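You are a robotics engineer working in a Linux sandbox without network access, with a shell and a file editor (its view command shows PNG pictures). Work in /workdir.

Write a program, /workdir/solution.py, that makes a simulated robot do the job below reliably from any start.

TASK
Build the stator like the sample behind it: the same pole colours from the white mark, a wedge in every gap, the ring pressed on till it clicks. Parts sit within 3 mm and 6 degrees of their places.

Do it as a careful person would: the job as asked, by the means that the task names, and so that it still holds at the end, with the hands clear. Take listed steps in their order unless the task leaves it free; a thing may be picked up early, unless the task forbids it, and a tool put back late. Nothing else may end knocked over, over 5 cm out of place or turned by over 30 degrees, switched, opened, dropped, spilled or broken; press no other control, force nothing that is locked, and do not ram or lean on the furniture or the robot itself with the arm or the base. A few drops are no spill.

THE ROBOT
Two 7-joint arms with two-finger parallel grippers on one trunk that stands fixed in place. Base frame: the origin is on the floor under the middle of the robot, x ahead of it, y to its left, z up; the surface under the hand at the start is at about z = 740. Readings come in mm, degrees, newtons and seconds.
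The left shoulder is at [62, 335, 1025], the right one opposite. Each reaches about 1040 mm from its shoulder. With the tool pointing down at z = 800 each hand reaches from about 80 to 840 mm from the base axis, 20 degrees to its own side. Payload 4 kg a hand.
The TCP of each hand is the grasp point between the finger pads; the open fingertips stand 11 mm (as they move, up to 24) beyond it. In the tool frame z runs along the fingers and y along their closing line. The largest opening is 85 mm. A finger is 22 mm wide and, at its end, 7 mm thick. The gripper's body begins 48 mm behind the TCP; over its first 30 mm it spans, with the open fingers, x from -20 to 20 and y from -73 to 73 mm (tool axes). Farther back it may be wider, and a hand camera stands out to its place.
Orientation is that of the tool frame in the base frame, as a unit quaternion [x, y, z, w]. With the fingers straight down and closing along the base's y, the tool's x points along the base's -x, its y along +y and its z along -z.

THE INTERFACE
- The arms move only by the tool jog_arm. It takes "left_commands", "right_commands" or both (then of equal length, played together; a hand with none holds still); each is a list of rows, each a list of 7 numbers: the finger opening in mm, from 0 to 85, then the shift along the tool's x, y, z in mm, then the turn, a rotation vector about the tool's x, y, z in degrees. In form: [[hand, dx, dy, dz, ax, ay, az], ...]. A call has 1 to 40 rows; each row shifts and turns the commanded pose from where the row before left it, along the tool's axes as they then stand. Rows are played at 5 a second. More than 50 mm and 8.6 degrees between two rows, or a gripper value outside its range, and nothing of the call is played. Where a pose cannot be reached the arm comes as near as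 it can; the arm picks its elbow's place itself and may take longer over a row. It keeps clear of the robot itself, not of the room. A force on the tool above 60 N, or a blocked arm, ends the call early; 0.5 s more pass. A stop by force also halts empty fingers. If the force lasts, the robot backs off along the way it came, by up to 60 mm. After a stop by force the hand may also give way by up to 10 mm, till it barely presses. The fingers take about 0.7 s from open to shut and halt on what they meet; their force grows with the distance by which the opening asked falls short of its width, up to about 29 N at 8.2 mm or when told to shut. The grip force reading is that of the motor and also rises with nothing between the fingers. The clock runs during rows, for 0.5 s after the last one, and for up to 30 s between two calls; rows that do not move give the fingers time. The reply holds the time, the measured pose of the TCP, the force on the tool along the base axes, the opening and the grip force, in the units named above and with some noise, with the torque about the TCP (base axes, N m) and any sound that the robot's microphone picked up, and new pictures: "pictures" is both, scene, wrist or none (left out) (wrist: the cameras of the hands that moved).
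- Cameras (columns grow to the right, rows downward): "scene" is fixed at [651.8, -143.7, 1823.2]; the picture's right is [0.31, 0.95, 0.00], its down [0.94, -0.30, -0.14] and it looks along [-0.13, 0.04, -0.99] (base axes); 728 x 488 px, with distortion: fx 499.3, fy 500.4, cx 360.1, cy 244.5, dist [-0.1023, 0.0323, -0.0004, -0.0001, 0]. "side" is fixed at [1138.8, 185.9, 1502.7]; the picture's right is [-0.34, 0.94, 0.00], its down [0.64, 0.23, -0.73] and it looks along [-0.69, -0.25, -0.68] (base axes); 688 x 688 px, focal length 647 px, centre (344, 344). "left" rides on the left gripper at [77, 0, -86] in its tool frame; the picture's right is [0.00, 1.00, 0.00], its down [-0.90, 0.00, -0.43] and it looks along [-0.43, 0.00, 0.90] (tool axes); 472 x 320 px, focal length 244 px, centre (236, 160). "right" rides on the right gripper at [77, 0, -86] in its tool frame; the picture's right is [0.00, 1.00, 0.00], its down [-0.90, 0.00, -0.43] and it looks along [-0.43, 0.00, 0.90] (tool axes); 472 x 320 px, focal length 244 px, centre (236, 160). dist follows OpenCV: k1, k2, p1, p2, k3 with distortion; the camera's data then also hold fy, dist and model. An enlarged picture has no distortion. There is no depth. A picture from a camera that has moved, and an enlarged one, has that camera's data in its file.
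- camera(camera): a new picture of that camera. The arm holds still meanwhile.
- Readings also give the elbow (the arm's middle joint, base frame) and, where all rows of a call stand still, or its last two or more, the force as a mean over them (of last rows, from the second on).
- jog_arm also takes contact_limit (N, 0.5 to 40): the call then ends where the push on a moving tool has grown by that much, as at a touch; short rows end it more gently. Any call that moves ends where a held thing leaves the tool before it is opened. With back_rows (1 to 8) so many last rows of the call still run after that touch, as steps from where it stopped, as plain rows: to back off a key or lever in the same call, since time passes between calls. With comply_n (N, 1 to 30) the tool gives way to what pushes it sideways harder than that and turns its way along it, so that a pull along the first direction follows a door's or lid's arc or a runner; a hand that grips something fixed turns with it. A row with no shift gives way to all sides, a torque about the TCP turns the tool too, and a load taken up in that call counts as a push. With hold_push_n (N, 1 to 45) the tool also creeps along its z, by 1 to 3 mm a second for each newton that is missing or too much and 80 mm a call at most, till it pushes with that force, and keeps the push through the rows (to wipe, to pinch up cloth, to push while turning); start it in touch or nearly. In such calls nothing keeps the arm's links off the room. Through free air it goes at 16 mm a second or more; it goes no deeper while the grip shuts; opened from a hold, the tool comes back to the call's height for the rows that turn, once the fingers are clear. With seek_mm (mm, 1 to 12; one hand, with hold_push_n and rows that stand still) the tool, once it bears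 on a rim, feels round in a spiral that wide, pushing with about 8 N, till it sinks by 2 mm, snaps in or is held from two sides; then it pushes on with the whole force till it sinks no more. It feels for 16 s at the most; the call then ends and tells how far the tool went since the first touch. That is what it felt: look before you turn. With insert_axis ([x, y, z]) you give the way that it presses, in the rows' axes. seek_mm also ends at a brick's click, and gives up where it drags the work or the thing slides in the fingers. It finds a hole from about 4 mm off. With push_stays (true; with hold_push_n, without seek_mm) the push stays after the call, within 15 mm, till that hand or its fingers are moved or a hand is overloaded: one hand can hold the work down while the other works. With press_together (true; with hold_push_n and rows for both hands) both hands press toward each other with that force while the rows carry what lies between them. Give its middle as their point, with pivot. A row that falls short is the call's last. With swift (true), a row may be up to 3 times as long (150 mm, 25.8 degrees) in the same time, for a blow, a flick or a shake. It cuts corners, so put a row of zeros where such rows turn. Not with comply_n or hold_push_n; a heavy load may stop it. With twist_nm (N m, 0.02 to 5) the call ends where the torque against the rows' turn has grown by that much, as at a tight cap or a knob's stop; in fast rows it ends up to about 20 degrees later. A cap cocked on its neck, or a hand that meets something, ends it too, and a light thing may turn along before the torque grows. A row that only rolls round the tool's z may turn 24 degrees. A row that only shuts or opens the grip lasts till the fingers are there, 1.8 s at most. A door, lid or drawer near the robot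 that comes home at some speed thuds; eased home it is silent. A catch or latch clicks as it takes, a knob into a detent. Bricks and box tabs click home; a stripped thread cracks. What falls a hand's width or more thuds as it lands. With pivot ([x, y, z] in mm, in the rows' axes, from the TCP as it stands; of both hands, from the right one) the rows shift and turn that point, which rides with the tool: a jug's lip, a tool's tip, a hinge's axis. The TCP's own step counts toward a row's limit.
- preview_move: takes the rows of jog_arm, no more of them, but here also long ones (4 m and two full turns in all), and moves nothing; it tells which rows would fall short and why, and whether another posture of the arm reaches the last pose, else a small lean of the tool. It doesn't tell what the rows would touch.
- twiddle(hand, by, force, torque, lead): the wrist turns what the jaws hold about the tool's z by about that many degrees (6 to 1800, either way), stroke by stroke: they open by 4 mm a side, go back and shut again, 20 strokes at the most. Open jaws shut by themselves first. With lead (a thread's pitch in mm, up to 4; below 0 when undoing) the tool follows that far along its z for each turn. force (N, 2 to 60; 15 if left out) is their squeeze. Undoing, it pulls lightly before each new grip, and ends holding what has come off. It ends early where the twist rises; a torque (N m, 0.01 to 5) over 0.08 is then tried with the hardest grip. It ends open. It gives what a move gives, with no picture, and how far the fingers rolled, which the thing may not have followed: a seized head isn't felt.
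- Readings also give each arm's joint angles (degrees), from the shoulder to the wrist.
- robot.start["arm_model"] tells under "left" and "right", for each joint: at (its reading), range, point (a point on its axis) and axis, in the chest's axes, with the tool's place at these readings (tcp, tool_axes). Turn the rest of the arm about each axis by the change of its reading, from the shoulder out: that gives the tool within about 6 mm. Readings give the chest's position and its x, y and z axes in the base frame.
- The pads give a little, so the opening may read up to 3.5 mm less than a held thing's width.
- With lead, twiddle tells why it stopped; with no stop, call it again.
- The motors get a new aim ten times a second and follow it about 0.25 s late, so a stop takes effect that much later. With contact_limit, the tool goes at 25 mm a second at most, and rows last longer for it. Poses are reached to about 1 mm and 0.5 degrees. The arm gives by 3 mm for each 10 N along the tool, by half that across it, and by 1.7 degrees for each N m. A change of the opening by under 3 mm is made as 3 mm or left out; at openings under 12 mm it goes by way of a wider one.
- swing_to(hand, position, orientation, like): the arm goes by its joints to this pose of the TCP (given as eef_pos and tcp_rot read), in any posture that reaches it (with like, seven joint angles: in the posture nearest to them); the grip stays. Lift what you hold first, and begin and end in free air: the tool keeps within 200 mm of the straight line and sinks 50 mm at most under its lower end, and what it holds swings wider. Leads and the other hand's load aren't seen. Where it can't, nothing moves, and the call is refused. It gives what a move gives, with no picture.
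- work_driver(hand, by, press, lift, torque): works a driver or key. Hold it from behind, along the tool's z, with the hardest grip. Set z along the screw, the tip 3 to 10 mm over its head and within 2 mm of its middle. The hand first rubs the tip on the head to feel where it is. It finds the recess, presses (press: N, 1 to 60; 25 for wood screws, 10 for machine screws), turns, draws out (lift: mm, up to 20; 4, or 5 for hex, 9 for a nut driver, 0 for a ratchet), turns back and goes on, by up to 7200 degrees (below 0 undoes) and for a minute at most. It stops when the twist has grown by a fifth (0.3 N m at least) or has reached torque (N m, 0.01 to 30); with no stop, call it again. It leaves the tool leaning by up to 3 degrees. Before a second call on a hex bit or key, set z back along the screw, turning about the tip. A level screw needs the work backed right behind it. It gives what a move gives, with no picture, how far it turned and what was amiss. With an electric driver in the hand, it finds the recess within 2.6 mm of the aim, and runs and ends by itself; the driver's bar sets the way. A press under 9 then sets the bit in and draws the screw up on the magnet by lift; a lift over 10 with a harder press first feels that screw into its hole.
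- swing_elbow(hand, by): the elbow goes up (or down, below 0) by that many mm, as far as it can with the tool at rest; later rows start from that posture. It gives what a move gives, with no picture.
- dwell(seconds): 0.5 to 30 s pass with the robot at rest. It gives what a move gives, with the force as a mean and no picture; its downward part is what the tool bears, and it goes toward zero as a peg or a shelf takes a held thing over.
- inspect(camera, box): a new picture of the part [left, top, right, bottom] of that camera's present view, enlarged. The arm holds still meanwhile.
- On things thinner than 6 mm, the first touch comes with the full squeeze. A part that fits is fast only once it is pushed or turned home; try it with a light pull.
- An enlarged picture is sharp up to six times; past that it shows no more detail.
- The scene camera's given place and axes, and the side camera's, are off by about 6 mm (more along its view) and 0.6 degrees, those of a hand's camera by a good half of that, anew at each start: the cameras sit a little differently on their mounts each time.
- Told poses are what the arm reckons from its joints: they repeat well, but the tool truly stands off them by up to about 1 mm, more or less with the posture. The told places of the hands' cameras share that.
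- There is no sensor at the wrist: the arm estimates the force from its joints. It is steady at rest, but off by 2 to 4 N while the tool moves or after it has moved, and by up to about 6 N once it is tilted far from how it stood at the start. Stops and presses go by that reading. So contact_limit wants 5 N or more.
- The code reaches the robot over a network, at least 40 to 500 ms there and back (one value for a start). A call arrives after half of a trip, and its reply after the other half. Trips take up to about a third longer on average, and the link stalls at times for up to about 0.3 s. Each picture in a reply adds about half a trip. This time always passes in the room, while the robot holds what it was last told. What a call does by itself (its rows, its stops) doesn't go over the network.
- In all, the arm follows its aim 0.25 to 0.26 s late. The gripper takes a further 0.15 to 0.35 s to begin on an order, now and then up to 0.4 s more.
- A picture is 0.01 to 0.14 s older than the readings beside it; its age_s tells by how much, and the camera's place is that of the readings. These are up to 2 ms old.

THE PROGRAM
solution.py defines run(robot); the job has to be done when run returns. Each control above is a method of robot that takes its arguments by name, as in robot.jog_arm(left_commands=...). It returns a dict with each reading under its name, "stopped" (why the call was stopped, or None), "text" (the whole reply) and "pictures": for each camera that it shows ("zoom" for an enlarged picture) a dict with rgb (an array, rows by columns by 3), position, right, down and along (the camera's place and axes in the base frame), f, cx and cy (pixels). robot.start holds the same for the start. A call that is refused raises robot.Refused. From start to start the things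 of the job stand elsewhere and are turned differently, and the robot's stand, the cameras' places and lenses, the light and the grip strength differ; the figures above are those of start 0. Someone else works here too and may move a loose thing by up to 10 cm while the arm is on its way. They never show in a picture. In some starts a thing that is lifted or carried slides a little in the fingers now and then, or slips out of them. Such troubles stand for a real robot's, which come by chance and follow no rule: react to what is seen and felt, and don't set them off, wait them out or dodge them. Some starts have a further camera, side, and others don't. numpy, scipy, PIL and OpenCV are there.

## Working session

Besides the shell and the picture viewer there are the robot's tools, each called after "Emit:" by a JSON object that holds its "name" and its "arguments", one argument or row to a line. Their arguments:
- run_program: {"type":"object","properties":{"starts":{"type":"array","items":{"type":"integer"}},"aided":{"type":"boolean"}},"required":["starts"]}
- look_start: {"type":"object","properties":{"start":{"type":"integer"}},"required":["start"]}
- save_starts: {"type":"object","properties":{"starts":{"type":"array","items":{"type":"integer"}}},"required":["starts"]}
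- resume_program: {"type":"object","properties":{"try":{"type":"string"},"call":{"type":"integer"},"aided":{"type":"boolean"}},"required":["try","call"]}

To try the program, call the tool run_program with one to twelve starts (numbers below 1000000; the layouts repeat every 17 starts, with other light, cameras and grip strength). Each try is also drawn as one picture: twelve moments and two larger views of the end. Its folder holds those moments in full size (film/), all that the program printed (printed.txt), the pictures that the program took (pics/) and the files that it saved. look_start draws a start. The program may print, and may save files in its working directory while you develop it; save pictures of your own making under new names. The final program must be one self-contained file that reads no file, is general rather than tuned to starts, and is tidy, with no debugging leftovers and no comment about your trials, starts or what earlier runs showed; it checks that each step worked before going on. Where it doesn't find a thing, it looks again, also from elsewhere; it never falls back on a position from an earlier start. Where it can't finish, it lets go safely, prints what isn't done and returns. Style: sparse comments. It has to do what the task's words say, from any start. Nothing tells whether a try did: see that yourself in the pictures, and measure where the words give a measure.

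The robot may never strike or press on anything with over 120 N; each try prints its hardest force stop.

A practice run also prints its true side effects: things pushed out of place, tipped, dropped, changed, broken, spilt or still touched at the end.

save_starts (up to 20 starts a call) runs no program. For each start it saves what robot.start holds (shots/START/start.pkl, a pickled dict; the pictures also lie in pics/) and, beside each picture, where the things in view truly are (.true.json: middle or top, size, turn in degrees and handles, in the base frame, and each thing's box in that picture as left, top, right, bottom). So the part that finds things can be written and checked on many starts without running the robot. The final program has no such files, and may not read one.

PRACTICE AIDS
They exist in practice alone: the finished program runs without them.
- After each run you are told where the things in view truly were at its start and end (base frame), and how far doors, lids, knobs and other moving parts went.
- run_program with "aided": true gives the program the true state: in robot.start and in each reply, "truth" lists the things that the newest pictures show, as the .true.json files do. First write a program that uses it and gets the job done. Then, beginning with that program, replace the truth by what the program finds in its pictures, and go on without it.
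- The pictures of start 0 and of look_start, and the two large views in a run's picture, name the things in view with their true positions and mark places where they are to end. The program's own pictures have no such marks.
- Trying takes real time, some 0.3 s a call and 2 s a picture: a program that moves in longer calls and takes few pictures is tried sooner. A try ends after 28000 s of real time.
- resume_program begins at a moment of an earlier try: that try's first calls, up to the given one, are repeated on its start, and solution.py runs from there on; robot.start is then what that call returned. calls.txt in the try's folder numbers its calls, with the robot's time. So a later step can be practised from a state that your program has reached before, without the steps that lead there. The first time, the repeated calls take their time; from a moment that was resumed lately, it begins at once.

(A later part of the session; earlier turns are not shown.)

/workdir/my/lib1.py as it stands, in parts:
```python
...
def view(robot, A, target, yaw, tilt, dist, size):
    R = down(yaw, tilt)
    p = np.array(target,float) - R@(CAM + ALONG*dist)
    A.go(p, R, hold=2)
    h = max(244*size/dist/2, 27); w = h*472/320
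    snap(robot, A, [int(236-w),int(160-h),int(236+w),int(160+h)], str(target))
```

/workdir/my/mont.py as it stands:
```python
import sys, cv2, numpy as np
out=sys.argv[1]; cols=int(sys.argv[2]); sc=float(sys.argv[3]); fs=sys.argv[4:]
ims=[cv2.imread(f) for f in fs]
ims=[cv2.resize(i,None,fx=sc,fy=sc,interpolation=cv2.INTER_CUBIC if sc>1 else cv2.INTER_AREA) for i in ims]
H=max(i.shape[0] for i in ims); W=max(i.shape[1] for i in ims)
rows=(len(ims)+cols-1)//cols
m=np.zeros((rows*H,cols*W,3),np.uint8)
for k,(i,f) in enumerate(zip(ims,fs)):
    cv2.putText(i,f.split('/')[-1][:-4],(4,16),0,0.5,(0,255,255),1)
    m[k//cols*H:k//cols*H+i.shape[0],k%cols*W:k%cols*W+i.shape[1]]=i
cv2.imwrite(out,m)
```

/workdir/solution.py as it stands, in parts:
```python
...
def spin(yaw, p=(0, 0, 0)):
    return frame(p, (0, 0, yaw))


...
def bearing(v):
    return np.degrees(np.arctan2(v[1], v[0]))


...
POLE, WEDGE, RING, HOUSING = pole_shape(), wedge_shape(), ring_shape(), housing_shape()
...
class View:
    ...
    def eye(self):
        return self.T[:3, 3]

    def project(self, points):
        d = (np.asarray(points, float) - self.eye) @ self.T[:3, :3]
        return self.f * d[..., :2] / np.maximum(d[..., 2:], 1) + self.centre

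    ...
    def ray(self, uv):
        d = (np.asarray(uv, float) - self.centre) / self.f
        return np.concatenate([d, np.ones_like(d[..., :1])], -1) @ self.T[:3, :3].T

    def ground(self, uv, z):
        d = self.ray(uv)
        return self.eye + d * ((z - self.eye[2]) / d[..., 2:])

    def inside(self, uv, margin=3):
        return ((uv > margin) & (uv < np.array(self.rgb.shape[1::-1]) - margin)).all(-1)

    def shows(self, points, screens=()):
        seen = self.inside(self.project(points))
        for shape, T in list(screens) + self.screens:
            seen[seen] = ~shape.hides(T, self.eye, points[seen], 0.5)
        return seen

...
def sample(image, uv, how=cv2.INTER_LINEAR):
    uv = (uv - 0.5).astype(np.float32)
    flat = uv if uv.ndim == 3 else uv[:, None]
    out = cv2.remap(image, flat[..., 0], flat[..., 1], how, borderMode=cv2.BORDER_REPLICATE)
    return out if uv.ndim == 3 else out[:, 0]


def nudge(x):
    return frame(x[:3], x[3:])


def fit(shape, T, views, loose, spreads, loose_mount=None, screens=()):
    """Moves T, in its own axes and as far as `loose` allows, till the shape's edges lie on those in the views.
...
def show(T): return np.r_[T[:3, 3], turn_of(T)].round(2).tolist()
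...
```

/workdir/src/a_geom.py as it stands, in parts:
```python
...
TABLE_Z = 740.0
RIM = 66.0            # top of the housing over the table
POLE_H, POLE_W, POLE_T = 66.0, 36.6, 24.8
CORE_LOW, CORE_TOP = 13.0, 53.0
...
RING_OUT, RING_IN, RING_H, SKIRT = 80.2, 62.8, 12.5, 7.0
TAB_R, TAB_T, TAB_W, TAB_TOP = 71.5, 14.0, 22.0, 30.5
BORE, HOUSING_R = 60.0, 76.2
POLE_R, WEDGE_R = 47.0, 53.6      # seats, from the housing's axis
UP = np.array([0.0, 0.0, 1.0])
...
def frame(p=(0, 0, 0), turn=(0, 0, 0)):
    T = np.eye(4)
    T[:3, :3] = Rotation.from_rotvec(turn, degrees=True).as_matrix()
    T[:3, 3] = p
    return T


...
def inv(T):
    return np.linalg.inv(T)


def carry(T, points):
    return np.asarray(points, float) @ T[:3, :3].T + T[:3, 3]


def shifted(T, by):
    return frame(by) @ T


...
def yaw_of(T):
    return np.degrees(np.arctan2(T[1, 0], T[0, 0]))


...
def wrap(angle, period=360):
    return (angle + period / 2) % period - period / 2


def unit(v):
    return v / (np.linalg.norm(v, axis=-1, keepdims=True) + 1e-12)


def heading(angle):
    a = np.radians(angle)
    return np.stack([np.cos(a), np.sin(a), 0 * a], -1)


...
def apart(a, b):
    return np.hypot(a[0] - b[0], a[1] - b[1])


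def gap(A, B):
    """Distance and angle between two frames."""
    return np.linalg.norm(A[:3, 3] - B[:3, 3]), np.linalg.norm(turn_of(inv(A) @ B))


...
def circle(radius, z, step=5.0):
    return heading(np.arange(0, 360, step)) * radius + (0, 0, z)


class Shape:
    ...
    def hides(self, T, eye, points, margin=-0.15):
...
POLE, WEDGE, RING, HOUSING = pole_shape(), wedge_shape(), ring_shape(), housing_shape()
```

```bash
cd /workdir; sed -e "s/\['left_mean.*//; s/stopped in row \([0-9]*\).*/STOP \1/" runs/005_start0/printed.txt | head -36; R=runs/005_start0; python3 my/mont.py my/a.png 3 0.66 $R/d00[1-4]*.png $R/d013*.png $R/d014*.png
```

```text
table [506.06, -13.51, 740.17, -0.01, 0.01, 59.54] 0.9767441749572754
at [0.15, 0.14, 0.27, 0.18, -0.17, -0.2]
25.2 28.5 [-1.8 -1.3  1. ]
25.2 [ 0.6  0.9 -2.2] 
   goto 0 0 75 True [0.15, -0.01, 74.9, -0.24, -0.08, 0.03] [-0.6 -0.3 -3. ] None 
hover hold [0.12, 0.34, 0.19, -0.1, -0.04, 0.17] 0.86 H [0.05, 0.04, -0.13, 0.01, 0.01, 0.0] 0.92 pole in seat [0.27, 0.33, 75.09, -0.34, -0.12, 0.2] F [-0.6 -0.3 -3. ] 25.2
   goto 0 0 58 True [-0.23, 0.5, 58.2, 0.14, -0.12, -0.2] [ 1.2 -0.4 -2.3] None 
hover hold [0.51, 0.68, 0.49, -0.19, -0.06, -0.06] 0.9 H [-0.06, 0.09, 0.08, 0.01, 0.0, -0.01] 0.92 pole in seat [0.17, 0.84, 58.5, 0.05, -0.14, -0.43] F [ 1.2 -0.4 -2.3] 25.2
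   goto 0 0 58 True [-0.3, -0.74, 57.4, 0.21, 0.35, 0.13] [-1.3 -1.7 -3.2] None 
   goto 0 0 58 True [0.46, 0.24, 58.5, 0.05, -0.14, 0.13] [-1.4 -2.8 -2.4] None 
   goto -1.5 0 44 True [-2.05, -0.37, 43.89, -0.03, -0.06, 0.13] [ 0.7 -0.1 -2.1] None 
in hold [0.66, 0.67, 0.57, -0.28, 0.05, 0.06] 0.78 H [0.02, 0.25, -0.11, 0.0, -0.01, -0.02] 0.91 pole in seat [-1.9, -0.38, 43.97, -0.12, 0.05, 0.25] F [ 0.7 -0.1 -2.1] 25.2
   goto 0 0 44 True [-0.29, 0.31, 43.87, -0.12, 0.05, -0.32] [ 0.  -0.4 -2.1] None 
   goto 0 0 30 True [0.31, 0.53, 30.38, -0.04, -0.03, 0.41] [0.8 0.1 0.8] None 
try hold [0.81, 0.65, 0.85, -0.7, -0.12, -0.02] 0.82 H [0.06, 0.13, -0.07, 0.0, -0.0, -0.0] 0.92 pole in seat [0.23, -0.93, 43.85, -0.7, 0.04, 0.18] F [ 0.6 -0.5 -4.4] 25.2
   goto 0 0.7 44 True [0.07, 1.66, 43.77, 0.11, -0.29, -0.15] [ 0.4 -1.9 -2.1] None 
   goto 0 0.7 30 True [-0.38, 1.28, 29.57, 0.19, 0.12, 0.01] [ 1.1  1.3 -1.7] None 
try hold [0.62, 0.56, 0.95, -0.84, -0.13, -0.04] 0.84 H [-0.12, 0.19, 0.09, 0.0, 0.0, -0.03] 0.9 pole in seat [-0.46, 0.87, 44.27, -0.11, 0.11, -0.17] F [-1.2 -0.8 -3.7] 25.2
   goto 0 1.4 44 True [-0.56, 0.87, 44.17, -0.11, 0.11, -0.17] [-1.2 -0.8 -3.7] None 
   goto 0 1.4 30 True [0.24, 1.43, 29.58, 0.38, -0.05, 0.4] [-0.8  1.2 -1.4] None 
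try hold [0.7, 0.67, 0.99, -0.9, -0.18, -0.14] 0.86 H [0.03, 0.12, -0.06, 0.0, -0.0, -0.01] 0.92 pole in seat [0.32, 2.14, 44.22, 0.32, -0.1, 0.3] F [-1.3  0.  -2.1] 25.2
   goto 0 2.1 44 True [0.11, 1.48, 44.2, -0.17, 0.07, -0.19] [ 1.9 -1.5 -1.6] None 
   goto 0 2.1 30 True [0.21, 1.78, 29.7, -0.17, 0.07, -0.19] [-2.1  0.2 -2.2] None 
try hold [0.79, 0.68, 1.15, -0.95, -0.15, -0.18] 0.85 H [0.14, 0.1, -0.0, 0.0, -0.01, -0.03] 0.91 pole in seat [0.5, 1.68, 44.37, -0.22, 0.1, -0.23] F [ 1.1 -0.6 -1.2] 25.2
   goto 0 2.8 44 True [-0.09, 3.54, 43.98, 0.27, -0.07, 0.17] [ 0.3 -2.1 -1.8] None 
   goto 0 2.8 30 True [0.52, 1.48, 29.97, -0.3, -0.15, 0.01] [-1.3 -3.3  0.6] None 
try hold [0.51, 0.51, 1.14, -0.76, -0.21, -0.31] 0.88 H [-0.0, 0.01, 0.16, 0.0, 0.0, -0.02] 0.91 pole in seat [-0.13, 1.95, 44.46, 0.21, -0.37, 0.04] F [ 0.2 -0.5 -5.2] 25.2
   goto -1 0 44 True [-0.76, 0.2, 43.74, -0.19, -0.13, 0.04] [ 0.8 -0.1 -3.5] None 
   goto -1 0 30 True [-0.59, 1.06, 29.66, 0.38, 0.12, 0.2] [ 2.5  0.2 -0.5] None 
try hold [0.86, 0.86, 1.12, -0.63, -0.26, -0.37] 0.86 H [0.11, 0.02, -0.07, 0.0, -0.01, -0.02] 0.91 pole in seat [-0.96, -0.42, 44.04, 0.18, 0.23, 0.06] F [ 0.9 -1.2 -2.3] 25.2
   goto -2 0 44 True [-2.0, -0.05, 44.14, 0.01, -0.25, -0.5] [-0.5 -2.4 -1.8] None 
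   goto -2 0 30 True [-0.43, 1.38, 30.54, 0.18, -0.1, 0.14] [ 2.7 -0.8  0.1] None 
try hold [0.65, 1.06, 1.14, -0.56, -0.39, -0.29] 0.88 H [-0.07, 0.09, -0.04, 0.0, -0.0, -0.02] 0.9 pole in seat [-2.28, 0.24, 42.55, -0.07, 0.09, 0.14] F [ 0.2 -0.7 -1.9] 25.2
   goto -3 0 44 True [-2.68, 0.26, 43.75, 0.09, 0.09, 0.14] [-0.3 -2.  -2.3] None 
   goto -3 0 30 False [-1.52, 1.31, 40.57, 0.5, -0.47, 0.22] [ 0.4  0.6 -1.1] STOP 6
try hold [-0.06, 1.1, 1.22, -0.22, -0.63, -0.17] 0.89 H [-0.04, 0.27, 0.01, 0.0, -0.01, -0.03] 0.91 pole in seat [-2.46, 0.51, 43.54, 0.51, -0.38, 0.26] F [ 1.3 -0.5 -0.5] 25.2
```

View /workdir/my/a.png

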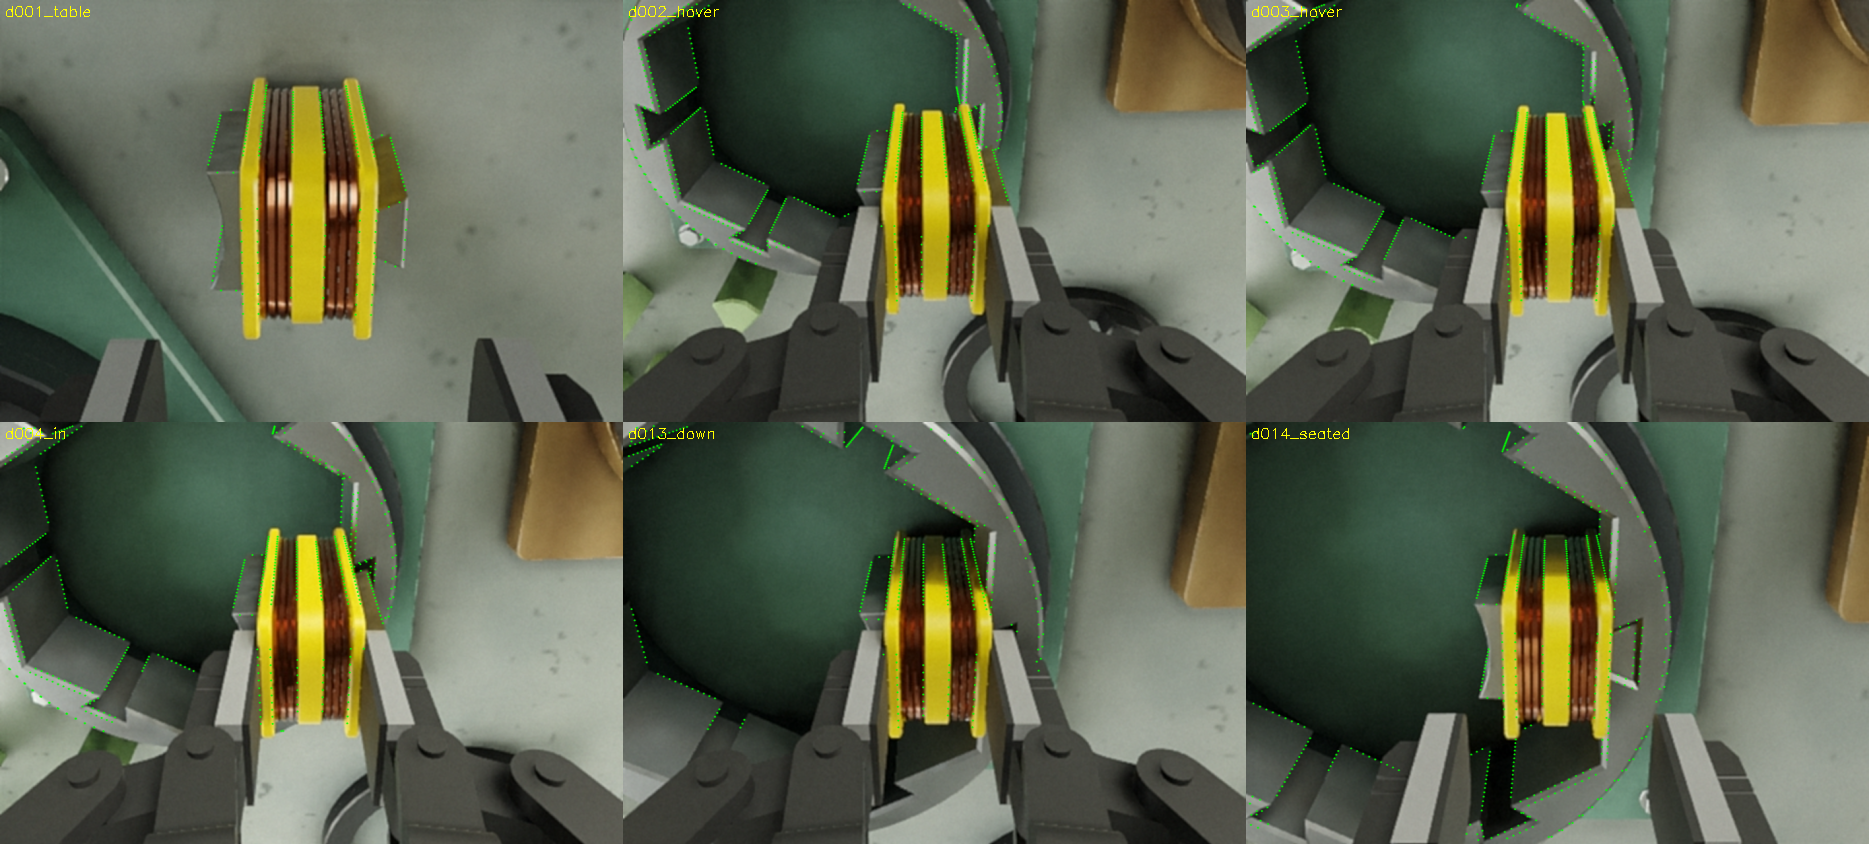

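```bash
cd /workdir; cat > my/colstat.py <<'EOF'
import sys; sys.path.insert(0,'.')
from solution import *
import pickle, json
def und(p):
    if 'dist' in p:
        K=np.array([[p['f'],0,p['cx']-.5],[0,p['fy'],p['cy']-.5],[0,0,1]]); K2=K.copy(); K2[1,1]=p['f']
        p=dict(p,rgb=cv2.undistort(p['rgb'],K,p['dist'],None,K2))
    return p
data={}
tops=[]
for i in range(17):
    s=pickle.load(open(f'shots/{i}/start.pkl','rb'))
    for cam in ('scene','left','right'):
        v=View(und(s['pictures'][cam]))
        g=np.stack(np.meshgrid(np.arange(450,850,8.),np.arange(-500,400,8.),[740.]),-1).reshape(-1,3)
        uv=v.project(g); px=sample(v.rgb,uv[v.inside(uv)]).astype(float); px=px[px.mean(1)>70]
        grey=np.median(px/px.mean(1,keepdims=True),0)
        if cam=='scene':
            X,Y=np.meshgrid(np.arange(300,1050,2.),np.arange(-620,520,2.),indexing='ij')
            top=sample(v.rgb,v.project(np.dstack([X,Y,X*0+755])))
            tops.append((top/grey).clip(0,255).astype(np.uint8))
        data.setdefault('grey',[]).append(grey)
        hsv=cv2.cvtColor((v.rgb/grey/255).astype(np.float32),cv2.COLOR_RGB2HSV)
        t=json.load(open(f'shots/{i}/pics/000_{cam}.true.json'))
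        for th in t['things']:
            if 'box' not in th or 'sample' in th['name']: continue
            l,t_,r,b=th['box']
            if cam=='scene': continue
            c=hsv[t_:b,l:r].reshape(-1,3); 
            if len(c)<100: continue
            c=c[c[:,1]>np.percentile(c[:,1],65)]
            c[:,0]=(c[:,0]+40)%360-40
            data.setdefault(th['name'],[]).append(np.median(c,0))
for k,v in data.items(): print(k,len(v),np.percentile(v,[0,3,50,97,100],axis=0).T.round(2).tolist())
m=np.vstack([np.hstack((tops+[tops[0]*0]*3)[r*4:r*4+4]) for r in range(5)])
cv2.imwrite('my/a.png',cv2.resize(m[:,:,::-1],None,fx=.8,fy=.8,interpolation=cv2.INTER_AREA))
EOF
python3 my/colstat.py
```

```text
grey 51 [[0.9, 0.91, 1.0, 1.02, 1.03], [1.02, 1.02, 1.04, 1.06, 1.07], [0.93, 0.94, 0.96, 1.05, 1.06]]
red pole 44 [[-1.94, -1.71, 2.67, 6.29, 6.74], [0.2, 0.55, 0.78, 0.83, 0.84], [0.24, 0.29, 0.44, 0.67, 0.74]]
yellow pole 62 [[37.31, 41.09, 44.56, 48.59, 49.84], [0.71, 0.75, 0.87, 1.0, 1.0], [0.15, 0.24, 0.44, 0.69, 0.93]]
coil wedge 139 [[66.34, 73.11, 85.34, 94.59, 101.12], [0.19, 0.2, 0.26, 0.42, 0.45], [0.17, 0.24, 0.55, 0.74, 0.77]]
blue pole 43 [[217.25, 220.05, 224.79, 230.08, 232.41], [0.57, 0.59, 0.7, 0.84, 0.84], [0.33, 0.35, 0.51, 0.72, 0.81]]
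locking ring 34 [[40.99, 66.94, 183.87, 209.52, 255.71], [0.04, 0.05, 0.07, 0.11, 0.12], [0.1, 0.11, 0.17, 0.31, 0.31]]
```

View /workdir/my/a.png

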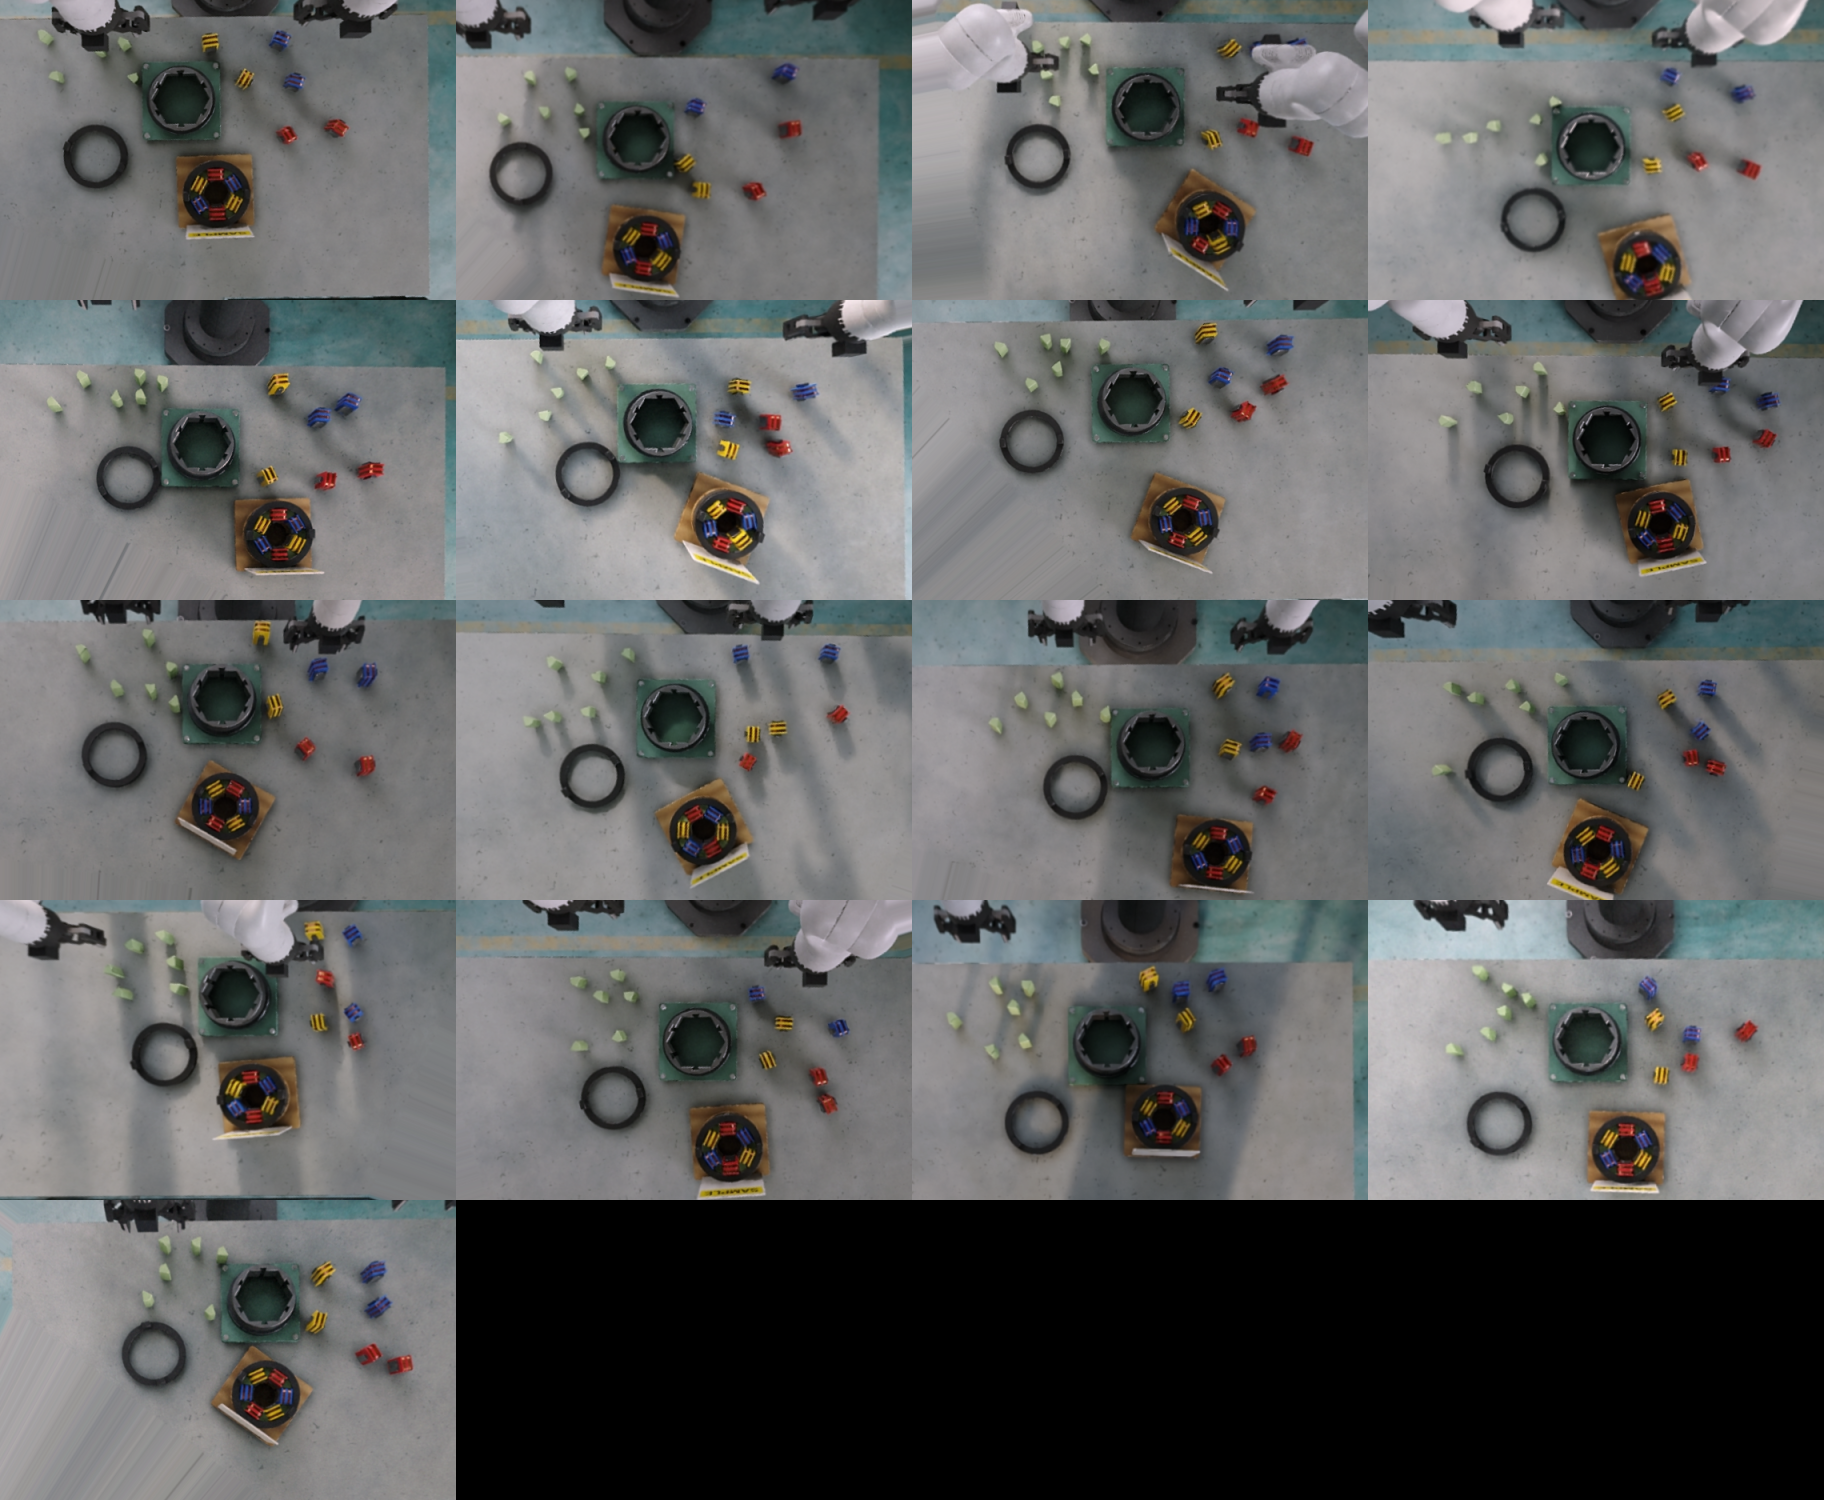

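```bash
cd /workdir; cat > my/t1.py <<'EOF'
import sys; sys.path.insert(0,'.')
from solution import *
import pickle
B=pickle.load(open('my/geo/geo2.pkl','rb'))
m=nudge([-3.13, .16, -.94, .06, .05, .17])
vs=[View(B[i]['pic'],m) for i in (16,17)]
best=max((fit(RING,spin(-88,(784,-87,z)),vs,[5,5,5,.1,.1,3],[5,4,3,2,1.5,1,.7,.5]) for z in (790,800,810,820)),key=lambda r:r[1])
print(show(best[0]),best[1])
def wall(v,uv,c):
    d=v.ray(np.array(uv,float)); o=v.eye[:2]-c; a=d[:2]@d[:2]; b=o@d[:2]; t=(-b-np.sqrt(b*b-a*(o@o-76.6**2)))/a
    p=v.eye+t*d; return round(bearing(p[:2]-c),1), round(p[2],1)
for uv in [(697-472,1369-1280),(731-472,1367-1280),(698-472,1430-1280)]: print(wall(vs[1],uv,best[0][:2,3]))
v=View(B[18]['pic'],m)
for uv in [(1153-944,1439-1280),(1190-944,1437-1280),(1152-944,1515-1280)]: print(wall(v,uv,np.array([555.46,-170.3])))
EOF
python3 my/t1.py
```

```text
[783.9, -87.1, 799.91, 0.05, -0.04, -87.77] 0.7364717721939087
(np.float64(-174.3), np.float64(776.0))
(np.float64(178.2), np.float64(776.7))
(np.float64(-174.6), np.float64(796.7))
(np.float64(-176.1), np.float64(776.1))
(np.float64(176.4), np.float64(776.5))
(np.float64(-176.2), np.float64(798.2))
```

```bash
cd /workdir; sed -i 's/^RIM = 66.0 /RIM = 67.0 /' src/a_geom.py
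cat > src/b2_find.py <<'EOF'


# ---------------------------------------------------------------- finding things

COLOURS = ('red', 'yellow', 'blue')
TINTS = {'red': (0, 14, 0.42), 'yellow': (48, 12, 0.55), 'blue': (226, 22, 0.4), 'copper': (18, 15, 0.38),
         'wedge': (87, 27, 0.135), 'plate': (150, 24, 0.2)}      # hue, its range, least saturation


def shape_of(kind):
    return {'wedge': WEDGE, 'ring': RING}.get(kind, POLE)


def balanced_hsv(rgb):
    image = cv2.GaussianBlur(rgb.astype(np.float32) / 255, (0, 0), 0.7)
    grey = np.ones(3, np.float32)
    for most in (0.22, 0.12):
        hsv = cv2.cvtColor(image / grey, cv2.COLOR_RGB2HSV)
        plain = image[(hsv[..., 1] < most) & (hsv[..., 2] > 0.25) & (hsv[..., 2] < 0.92)]
        if len(plain) > 0.08 * hsv[..., 0].size:
            grey = np.median(plain / plain.mean(1, keepdims=True), 0)
    return cv2.cvtColor(image / grey, cv2.COLOR_RGB2HSV)


def tint(hsv, name):
    hue, span, least = TINTS[name]
    return (((span - abs(wrap(hsv[..., 0] - hue))) / 6 + 0.5).clip(0, 1)
            * ((hsv[..., 1] / least - 1) / 0.4 + 0.5).clip(0, 1) * (hsv[..., 2] > 0.05)).astype(np.float32)


def disc(radius):
    n = int(np.ceil(radius))
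    return (np.hypot(*np.mgrid[-n:n + 1, -n:n + 1]) <= radius).astype(np.uint8)


def band_mean(image, inner, outer):
    n = int(np.ceil(outer))
    r = np.hypot(*np.mgrid[-n:n + 1, -n:n + 1])
    kernel = ((r >= inner) & (r <= outer)).astype(np.float32)
    return cv2.filter2D(image.astype(np.float32), -1, kernel / kernel.sum())


class Stencil:
    """Where a view shows a part's colour, at about a pixel a millimetre, to lay outlines on."""

    def __init__(self, view, kind, near):
        hsv = balanced_hsv(view.rgb)
        self.view, self.shape = view, shape_of(kind)
        scale = float(view.scale(near))
        self.k = min(1.0, 1.2 / scale)
        mask = tint(hsv, kind)
        if kind in COLOURS:
            beside = cv2.dilate(mask, disc(5 * scale))
            mask = cv2.morphologyEx(np.maximum(mask, tint(hsv, 'copper') * beside), cv2.MORPH_CLOSE, disc(1.2 * scale))
        self.mask = cv2.resize(mask, None, fx=self.k, fy=self.k, interpolation=cv2.INTER_AREA)
        self.halo = disc(5 * scale * self.k)
        self.open = np.ones_like(self.mask)
        for shape, T in view.screens:
            for solid in shape.solids:
                self.fill(self.open, carry(T, solid), 0)

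    def fill(self, image, points, value):
        uv = (self.view.project(points) * self.k - 0.5).clip(-2000, 2000)
        cv2.fillConvexPoly(image, cv2.convexHull((uv * 16).astype(np.int32)), value, shift=4)

    def outline(self, T):
        image = np.zeros_like(self.mask)
        side = carry(inv(T), self.view.eye)[0]
        for solid, coloured in zip(self.shape.solids, self.shape.coloured):
            if coloured or side * np.sign(solid[0, 0]) > POLE_T / 2:
                self.fill(image, carry(T, solid), float(coloured))
        return image

    def overlap(self, T):
        body = self.outline(T)
        around = cv2.dilate(body, self.halo) - body
        return (body * self.mask).sum() / ((body * self.open).sum() + (around * self.mask).sum() + 20)

    def slide(self, T, radius):
        """The best overlap to be had by shifting T over the table, and that pose."""
        body = self.outline(T)
        around = cv2.dilate(body, self.halo) - body
        x, y, w, h = cv2.boundingRect((around + body).astype(np.uint8))
        if w == 0:
            return 0.0, T
        middle = carry(T, self.shape.corners.mean(0))
        n = int(radius * self.view.scale(middle) * self.k) + 1
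        patch = np.pad(self.mask, n)[y:y + h + 2 * n, x:x + w + 2 * n]
        inner, outer = (cv2.matchTemplate(patch, t[y:y + h, x:x + w], cv2.TM_CCORR) for t in (body, around))
        merit = inner / (body.sum() + outer + 20)
        row, col = np.unravel_index(merit.argmax(), merit.shape)
        there = self.view.ground(self.view.project(middle) + (np.array([col, row]) - n) / self.k, middle[2])
        return float(merit.max()), shifted(T, there - middle)

    def climb(self, T, moves, sizes):
        """Improves the overlap by trying the moves (in T's own axes) at shrinking sizes."""
        best = self.overlap(T)
        for size in sizes:
            for _ in range(8):
                merit, trial = max(((self.overlap(t), t) for t in (T @ nudge(s * size * np.array(m, float))
                                                                   for m in moves for s in (1, -1))), key=first)
                if merit <= best:
                    break
                best, T = merit, trial
        return best, T


def first(pair):
    return pair[0]


def find_part(views, kind, near, radius, floor):
    """The pose of a pole or wedge standing near a place, its merit, and its lead over any other turn."""
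    shape = shape_of(kind)
    stencils = [Stencil(v, kind, (near[0], near[1], floor + 30)) for v in views]
    trials = [stencils[-1].slide(spin(yaw, (near[0], near[1], floor)), radius) for yaw in range(0, 360, 12)]
    if max(trials, key=first)[0] < 0.4:
        return None, 0.0, 0.0
    trials = sorted((stencils[-1].slide(T, 8) for _, T in trials), key=first, reverse=True)
    picked, results = [], []
    for _, T in trials:
        if len(picked) < 4 and all(gap(T, other)[1] > 40 or gap(T, other)[0] > 20 for other in picked):
            picked.append(T)
            _, T = stencils[-1].climb(T, [(1, 0, 0, 0, 0, 0), (0, 1, 0, 0, 0, 0), (0, 0, 0, 0, 0, 3)], (1.5, 0.7))
            T, share, _ = fit(shape, T, views, [2, 2, 1, 0.1, 0.1, 4], [1.5, 1, 0.6, 0.4])
            results.append(((2 * np.mean([s.overlap(T) for s in stencils]) + share) / 3, T))
    merit, T = max(results, key=first)
    rivals = [m for m, other in results if gap(T, other)[1] > 25 and gap(T, other)[0] < 15]
    return T, merit, merit - max(rivals, default=0)


def seek(shape, view, poses, radius, step=2.0):
    """The pose, shifted over the table, at which most of the shape's edges meet edges in the view."""
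    tone = cv2.GaussianBlur(view.tone, (0, 0), max(0.8, 0.6 * step * float(view.scale(poses[0][:3, 3]))))
    gx, gy = (cv2.Sobel(tone, -1, *d) / 8 for d in ((1, 0), (0, 1)))
    tensor = np.dstack([(gx * gx).sum(2), (gx * gy).sum(2), (gy * gy).sum(2)])
    full = np.percentile(np.sqrt(tensor[..., 0] + tensor[..., 2]), 92)
    line = np.arange(-radius, radius + 0.1, step)
    shifts = np.array([(x, y, 0) for x in line for y in line if np.hypot(x, y) <= radius])
    results = []
    for T in poses:
        points = carry(T, shape.points[::2])
        seen = ~shape.hides(T, view.eye, points)
        points = points[seen]
        u, v = unit(view.project(points + shape.tangents[::2][seen] @ T[:3, :3].T) - view.project(points)).T
        uv = view.project(points + shifts[:, None])
        xx, xy, yy = np.moveaxis(sample(tensor, uv), 2, 0)
        across = np.sqrt(abs(v * v * xx - 2 * u * v * xy + u * u * yy))
        along = np.sqrt(abs(u * u * xx + 2 * u * v * xy + v * v * yy))
        merit = (((across - 1.5 * along) / full).clip(0, 1) * view.inside(uv)).mean(1)
        results.append((merit.max(), shifted(T, shifts[merit.argmax()])))
    return max(results, key=first)[1]


def find_ring(view, near, radius, z, loose_z=1.0, tabs=True):
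    T = seek(RING, view, [frame((near[0], near[1], z))], radius)
    T, share, _ = fit(RING, T, [view], [3, 3, loose_z, 0.1, 0.1, 0.1], [3, 2, 1.2, 0.8])
    if not tabs:
        return T, share
    value = view.tone.mean(2)
    black, light = (np.median(sample(value, view.project(carry(T, circle(r, h))))) for r, h in ((TAB_R, RING_H), (45, 0)))
    dark = ((black + 0.4 * (light - black) - value) / (0.25 * (light - black) + 1e-3)).clip(-1, 1)

    def cover(solids, pose):
        image = np.zeros(value.shape, np.uint8)
        for solid in solids:
            cv2.fillConvexPoly(image, cv2.convexHull((view.project(carry(pose, solid)) * 16 - 8).astype(np.int32)), 1, shift=4)
        return image > 0

    dark[cover(RING.solids[:-2], T)] = 0
    for shape, pose in view.screens:
        dark[cover(shape.solids, pose)] = 0
    yaw = max(np.arange(0, 180, 1.5), key=lambda a: dark[cover(RING.solids[-2:], T @ spin(a))].sum())
    return fit(RING, T @ spin(yaw), [view], [1, 1, loose_z, 0.1, 0.1, 2], [1.2, 0.8, 0.5])[:2]


def find_mark(view, centre, rim, angles):
    """Which of the bearings has the white mark on the wall under the rim; None if none shows it."""
    value, results = view.tone.mean(2), [(0.0, None)]
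    heights = rim - np.arange(14.0, 28.0, 2)
    for angle in angles:
        spot = heading(angle) * HOUSING_R + (centre[0], centre[1], rim - 20)
        if unit(view.eye - spot) @ heading(angle) > 0.2 and view.shows(spot[None])[0]:
            wall = heading(angle + np.array([-7.5, -6, -2, 0, 2, 6, 7.5]))[:, None] * (HOUSING_R + 0.5)
            level = np.median(sample(value, view.project(wall + heights[:, None] * UP + (centre[0], centre[1], 0))), 1)
            results.append((level[2:5].min() / max(level[:2].mean(), level[5:].mean()) - 1, angle))
    contrast, angle = max(results, key=first)
    return angle if contrast > 0.15 else None


def pole_colours(view, centre, rim, angles):
    """How much of each colour shows on the pole tops at the bearings."""
    hsv = balanced_hsv(view.rgb)
    top = np.array([(POLE_R + x, y, POLE_H - CORE_TOP - 0.5) for x in (-11, -1.5, 0, 1.5, 11) for y in range(-12, 13, 3)])
    uv = view.project([carry(spin(a, (centre[0], centre[1], rim)), top) for a in angles])
    return np.stack([sample(tint(hsv, c), uv).mean(1) for c in COLOURS], 1)


class Overview:
    """The work area as the scene camera shows it, redrawn from straight above."""
    CELL = 2.5
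    X, Y = np.meshgrid(np.arange(250, 1150, CELL), np.arange(-750, 700, CELL), indexing='ij')

    def __init__(self, picture):
        lens = np.array([[picture['f'], 0, picture['cx'] - 0.5], [0, picture.get('fy', picture['f']), picture['cy'] - 0.5], [0, 0, 1]])
        ideal = lens.copy()
        ideal[1, 1] = picture['f']
        self.view = View(dict(picture, rgb=cv2.undistort(picture['rgb'], lens, picture.get('dist', np.zeros(5)), None, ideal)))
        self.hsv = balanced_hsv(self.view.rgb)
        plain = self.plan((self.hsv[..., 1] < 0.2) & (self.hsv[..., 2] > 0.22), TABLE_Z) > 0.5
        _, labels, stats, _ = cv2.connectedComponentsWithStats(cv2.morphologyEx(plain.astype(np.uint8), cv2.MORPH_OPEN, disc(6)))
        self.table = np.zeros(plain.shape, np.uint8)
        if len(stats) > 1:
            top = (labels == 1 + stats[1:, cv2.CC_STAT_AREA].argmax()).astype(np.uint8)
            cv2.fillConvexPoly(self.table, cv2.convexHull(cv2.findNonZero(top)), 1)

    def plan(self, image, z):
        uv = self.view.project(np.dstack([self.X, self.Y, np.full_like(self.X, z)]))
        return sample(image.astype(np.float32), uv) * self.view.inside(uv)

    def band(self, image, z, inner, outer):
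        return band_mean(self.plan(image, z), inner / self.CELL, outer / self.CELL)

    def off(self, place):
        return np.hypot(self.X - place[0], self.Y - place[1])

    def peak(self, merit, least):
        i = np.unravel_index((merit * self.table).argmax(), merit.shape)
        return np.array([self.X[i], self.Y[i]]) if merit[i] * self.table[i] > least else None

    def housing(self):
        green = tint(self.hsv, 'plate')
        z = TABLE_Z + 20
        place = self.peak(np.minimum(self.band(green, z, 0, 50), 1.5 * self.band(green, z, 85, 110)) - 2 * self.band(green, z, 140, 170), 0.2)
        if place is None:
            return None
        return seek(HOUSING, self.view, [spin(a, (*place, TABLE_Z + RIM)) for a in range(-30, 30, 6)], 24)

    def sample_stator(self, housing):
        z = TABLE_Z + RIM + 10
        masks = [tint(self.hsv, c) for c in COLOURS]
        merit = np.min([self.band(m, z, 34, 60) for m in masks], 0) - 0.3 * self.band(sum(masks), z, 0, 25)
        return self.peak(merit * (self.off(housing) > 150), 0.04)

    def ring(self, others):
        value, z = np.sqrt(self.hsv[..., 2]), TABLE_Z + RING_H
        merit = 1 - self.band(value, z, 66, 77) / (np.minimum(self.band(value, z, 30, 54), self.band(value, z, 90, 104)) + 1e-3)
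        for place in others:
            merit *= self.off(place) > 130
        return self.peak(merit, 0.15)

    def parts(self, kind, housing, sample_place):
        mask, z = tint(self.hsv, kind), TABLE_Z + 35
        merit = self.band(mask, z, 0, 14) - 1.5 * self.band(mask, z, 32, 44)
        merit *= (self.off(housing) > 85) & (self.off(sample_place) > np.where(self.X > sample_place[0] - 30, 200, 105))
        places = []
        while len(places) < 9 and (place := self.peak(merit, 0.18)) is not None:
            places.append(place)
            merit *= self.off(place) > 36
        return places
EOF
cat > my/t2.py <<'EOF'
import sys; sys.path.insert(0,'.')
from solution import *
import pickle, json, time, glob
for d in sorted(glob.glob('shots/*'),key=lambda s:int(s[6:])):
    s=pickle.load(open(f'{d}/start.pkl','rb')); t0=time.time()
    o=Overview(s['pictures']['scene']); H=o.housing(); S=o.sample_stator(H[:2,3]); R=o.ring([H[:2,3],S])
    tr=json.load(open(f'{d}/pics/000_scene.true.json'))['things']
    msg=''
    for kind in COLOURS+('wedge','ring'):
        pl=o.parts(kind,H[:2,3],S) if kind!='ring' else [R]
        T=[np.array(t['centre'][:2]) for t in tr if kind in t['name']]
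        e=[min([apart(p,t) for p in pl],default=999) for t in T]
        fp=[(i,p.tolist()) for i,p in enumerate(pl) if min(apart(p,t) for t in T)>35]
        msg+=f' {kind[0]}:{np.round(e).astype(int).tolist()}'+(f' FP{fp}' if fp else '')
    print(d[6:],np.round(H[:2,3]),round(yaw_of(H)),S,msg,round(time.time()-t0,1))
EOF
cat src/{a_geom,b_vision,b2_find,c_arm,dbg}.py > solution.py; python3 my/t2.py
```

```text
0 [ 551. -168.] 0 [775. -80.]  r:[13, 13] y:[4, 4] b:[11, 7] FP[(1, [1062.5, 75.0]), (3, [1072.5, 127.5]), (4, [1055.0, 32.5]), (5, [1072.5, 165.0])] w:[61, 8, 9, 16, 6, 6] FP[(5, [350.0, 450.0]), (6, [347.5, 487.5])] r:[8] 1.7
1 [ 648. -172.] 0 [ 910.  -152.5]  r:[12, 4] y:[6, 7] b:[9, 10] FP[(2, [1147.5, -80.0]), (3, [1147.5, 270.0]), (4, [1147.5, -2.5]), (5, [1147.5, 140.0]), (6, [1147.5, -42.5]), (7, [1147.5, 200.0]), (8, [1147.5, 307.5])] w:[5, 2, 4, 2, 6, 5] FP[(6, [460.0, 452.5]), (7, [450.0, 417.5])] r:[5] 1.4
2 [566. -37.] 0 [845.  107.5]  r:[18, 20] y:[26, 18] b:[21, 67] FP[(0, [1090.0, -182.5]), (1, [1087.5, -122.5]), (2, [1090.0, -85.0]), (3, [1087.5, -42.5]), (4, [1085.0, -220.0]), (5, [1090.0, -5.0]), (6, [1087.5, 50.0]), (7, [1085.0, 112.5])] w:[19, 22, 20, 24, 23, 20] FP[(6, [320.0, 402.5]), (7, [320.0, 477.5]), (8, [322.5, 90.0])] r:[25] 1.3
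3 [662. -63.] 0 [945.   72.5]  r:[11, 18] y:[13, 14] b:[10, 8] w:[10, 11, 12, 13, 13, 10] r:[12] 1.6
4 [ 668. -120.] 0 [890.  60.]  r:[17, 13] y:[17, 12] b:[14, 18] w:[18, 13, 19, 21, 22, 15] FP[(6, [540.0, 497.5])] r:[12] 1.8
5 [ 606. -117.] 0 [845.  40.]  r:[1, 8] y:[7, 5] b:[5, 4] FP[(2, [1120.0, 447.5]), (3, [1117.5, 125.0]), (4, [1117.5, -517.5])] w:[4, 8, 5, 8, 7, 7] FP[(2, [370.0, -25.0]), (7, [362.5, 132.5]), (8, [362.5, -197.5])] r:[4] 1.6
6 [556. -74.] 0 [845.  40.]  r:[5, 8] y:[12, 14] b:[17, 15] FP[(2, [1062.5, 487.5]), (3, [1060.0, -87.5])] w:[9, 13, 11, 12, 5, 9] FP[(5, [402.5, 535.0])] r:[4] 1.5
7 [649. -22.] 0 [850.  107.5]  r:[8, 2] y:[4, 12] b:[8, 7] w:[5, 4, 8, 3, 9, 7] FP[(6, [432.5, 480.0]), (7, [432.5, 595.0]), (8, [432.5, 405.0])] r:[9] 1.4
8 [557. -68.] 0 [822.5 -52.5]  r:[6, 14] y:[8, 10] b:[12, 2] FP[(2, [1092.5, 517.5]), (3, [1087.5, 432.5]), (4, [1092.5, 480.0]), (5, [1085.0, 395.0]), (6, [1082.5, 357.5]), (7, [1080.0, 320.0])] w:[9, 11, 11, 9, 6, 11] r:[11] 1.4
9 [596. -70.] 0 [862.5   2.5]  r:[11, 5] y:[9, 7] b:[7, 5] FP[(2, [1115.0, -90.0]), (3, [1115.0, -37.5]), (4, [1115.0, -237.5]), (5, [1115.0, 0.0]), (6, [1112.5, 37.5]), (7, [1115.0, -165.0]), (8, [1110.0, -660.0])] w:[11, 10, 11, 9, 14, 8] FP[(6, [382.5, 602.5]), (7, [380.0, 127.5]), (8, [377.5, 412.5])] r:[8] 1.6
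10 [667. -24.] 0 [935. 125.]  r:[9, 13] y:[20, 10] b:[13, 15] w:[22, 22, 16, 24, 17, 18] FP[(6, [532.5, 597.5])] r:[15] 1.4
11 [662. -74.] 0 [915. -35.]  r:[3, 4] y:[13, 10] b:[9, 11] w:[12, 12, 7, 11, 7, 6] FP[(6, [442.5, 132.5]), (7, [437.5, 390.0]), (8, [437.5, 7.5])] r:[10] 1.7
12 [540. -28.] 0 [785.  30.]  r:[22, 17] y:[18, 18] b:[21, 15] FP[(2, [1047.5, 275.0])] w:[10, 11, 14, 11, 13, 17] r:[12] 1.7
13 [654. -16.] 0 [900.  65.]  r:[7, 8] y:[11, 4] b:[9, 4] w:[11, 6, 11, 10, 15, 9] FP[(6, [417.5, 470.0]), (7, [405.0, 195.0]), (8, [405.0, 75.0])] r:[7] 1.7
14 [ 662. -132.] 0 [855.    2.5]  r:[11, 12] y:[22, 10] b:[21, 14] w:[17, 17, 16, 17, 19, 12] FP[(6, [535.0, 490.0]), (7, [765.0, -207.5]), (8, [770.0, -160.0])] r:[13] 1.4
15 [654. -70.] 0 [920.   27.5]  r:[5, 0] y:[8, 4] b:[5, 8] w:[5, 9, 2, 9, 8, 1] FP[(6, [497.5, 562.5])] r:[2] 1.4
16 [554.  30.] 0 [790.   27.5]  r:[11, 11] y:[8, 4] b:[8, 3] FP[(2, [1065.0, 95.0]), (3, [1060.0, 535.0])] w:[10, 10, 9, 8, 11, 11] FP[(6, [452.5, 662.5])] r:[7] 1.9
```

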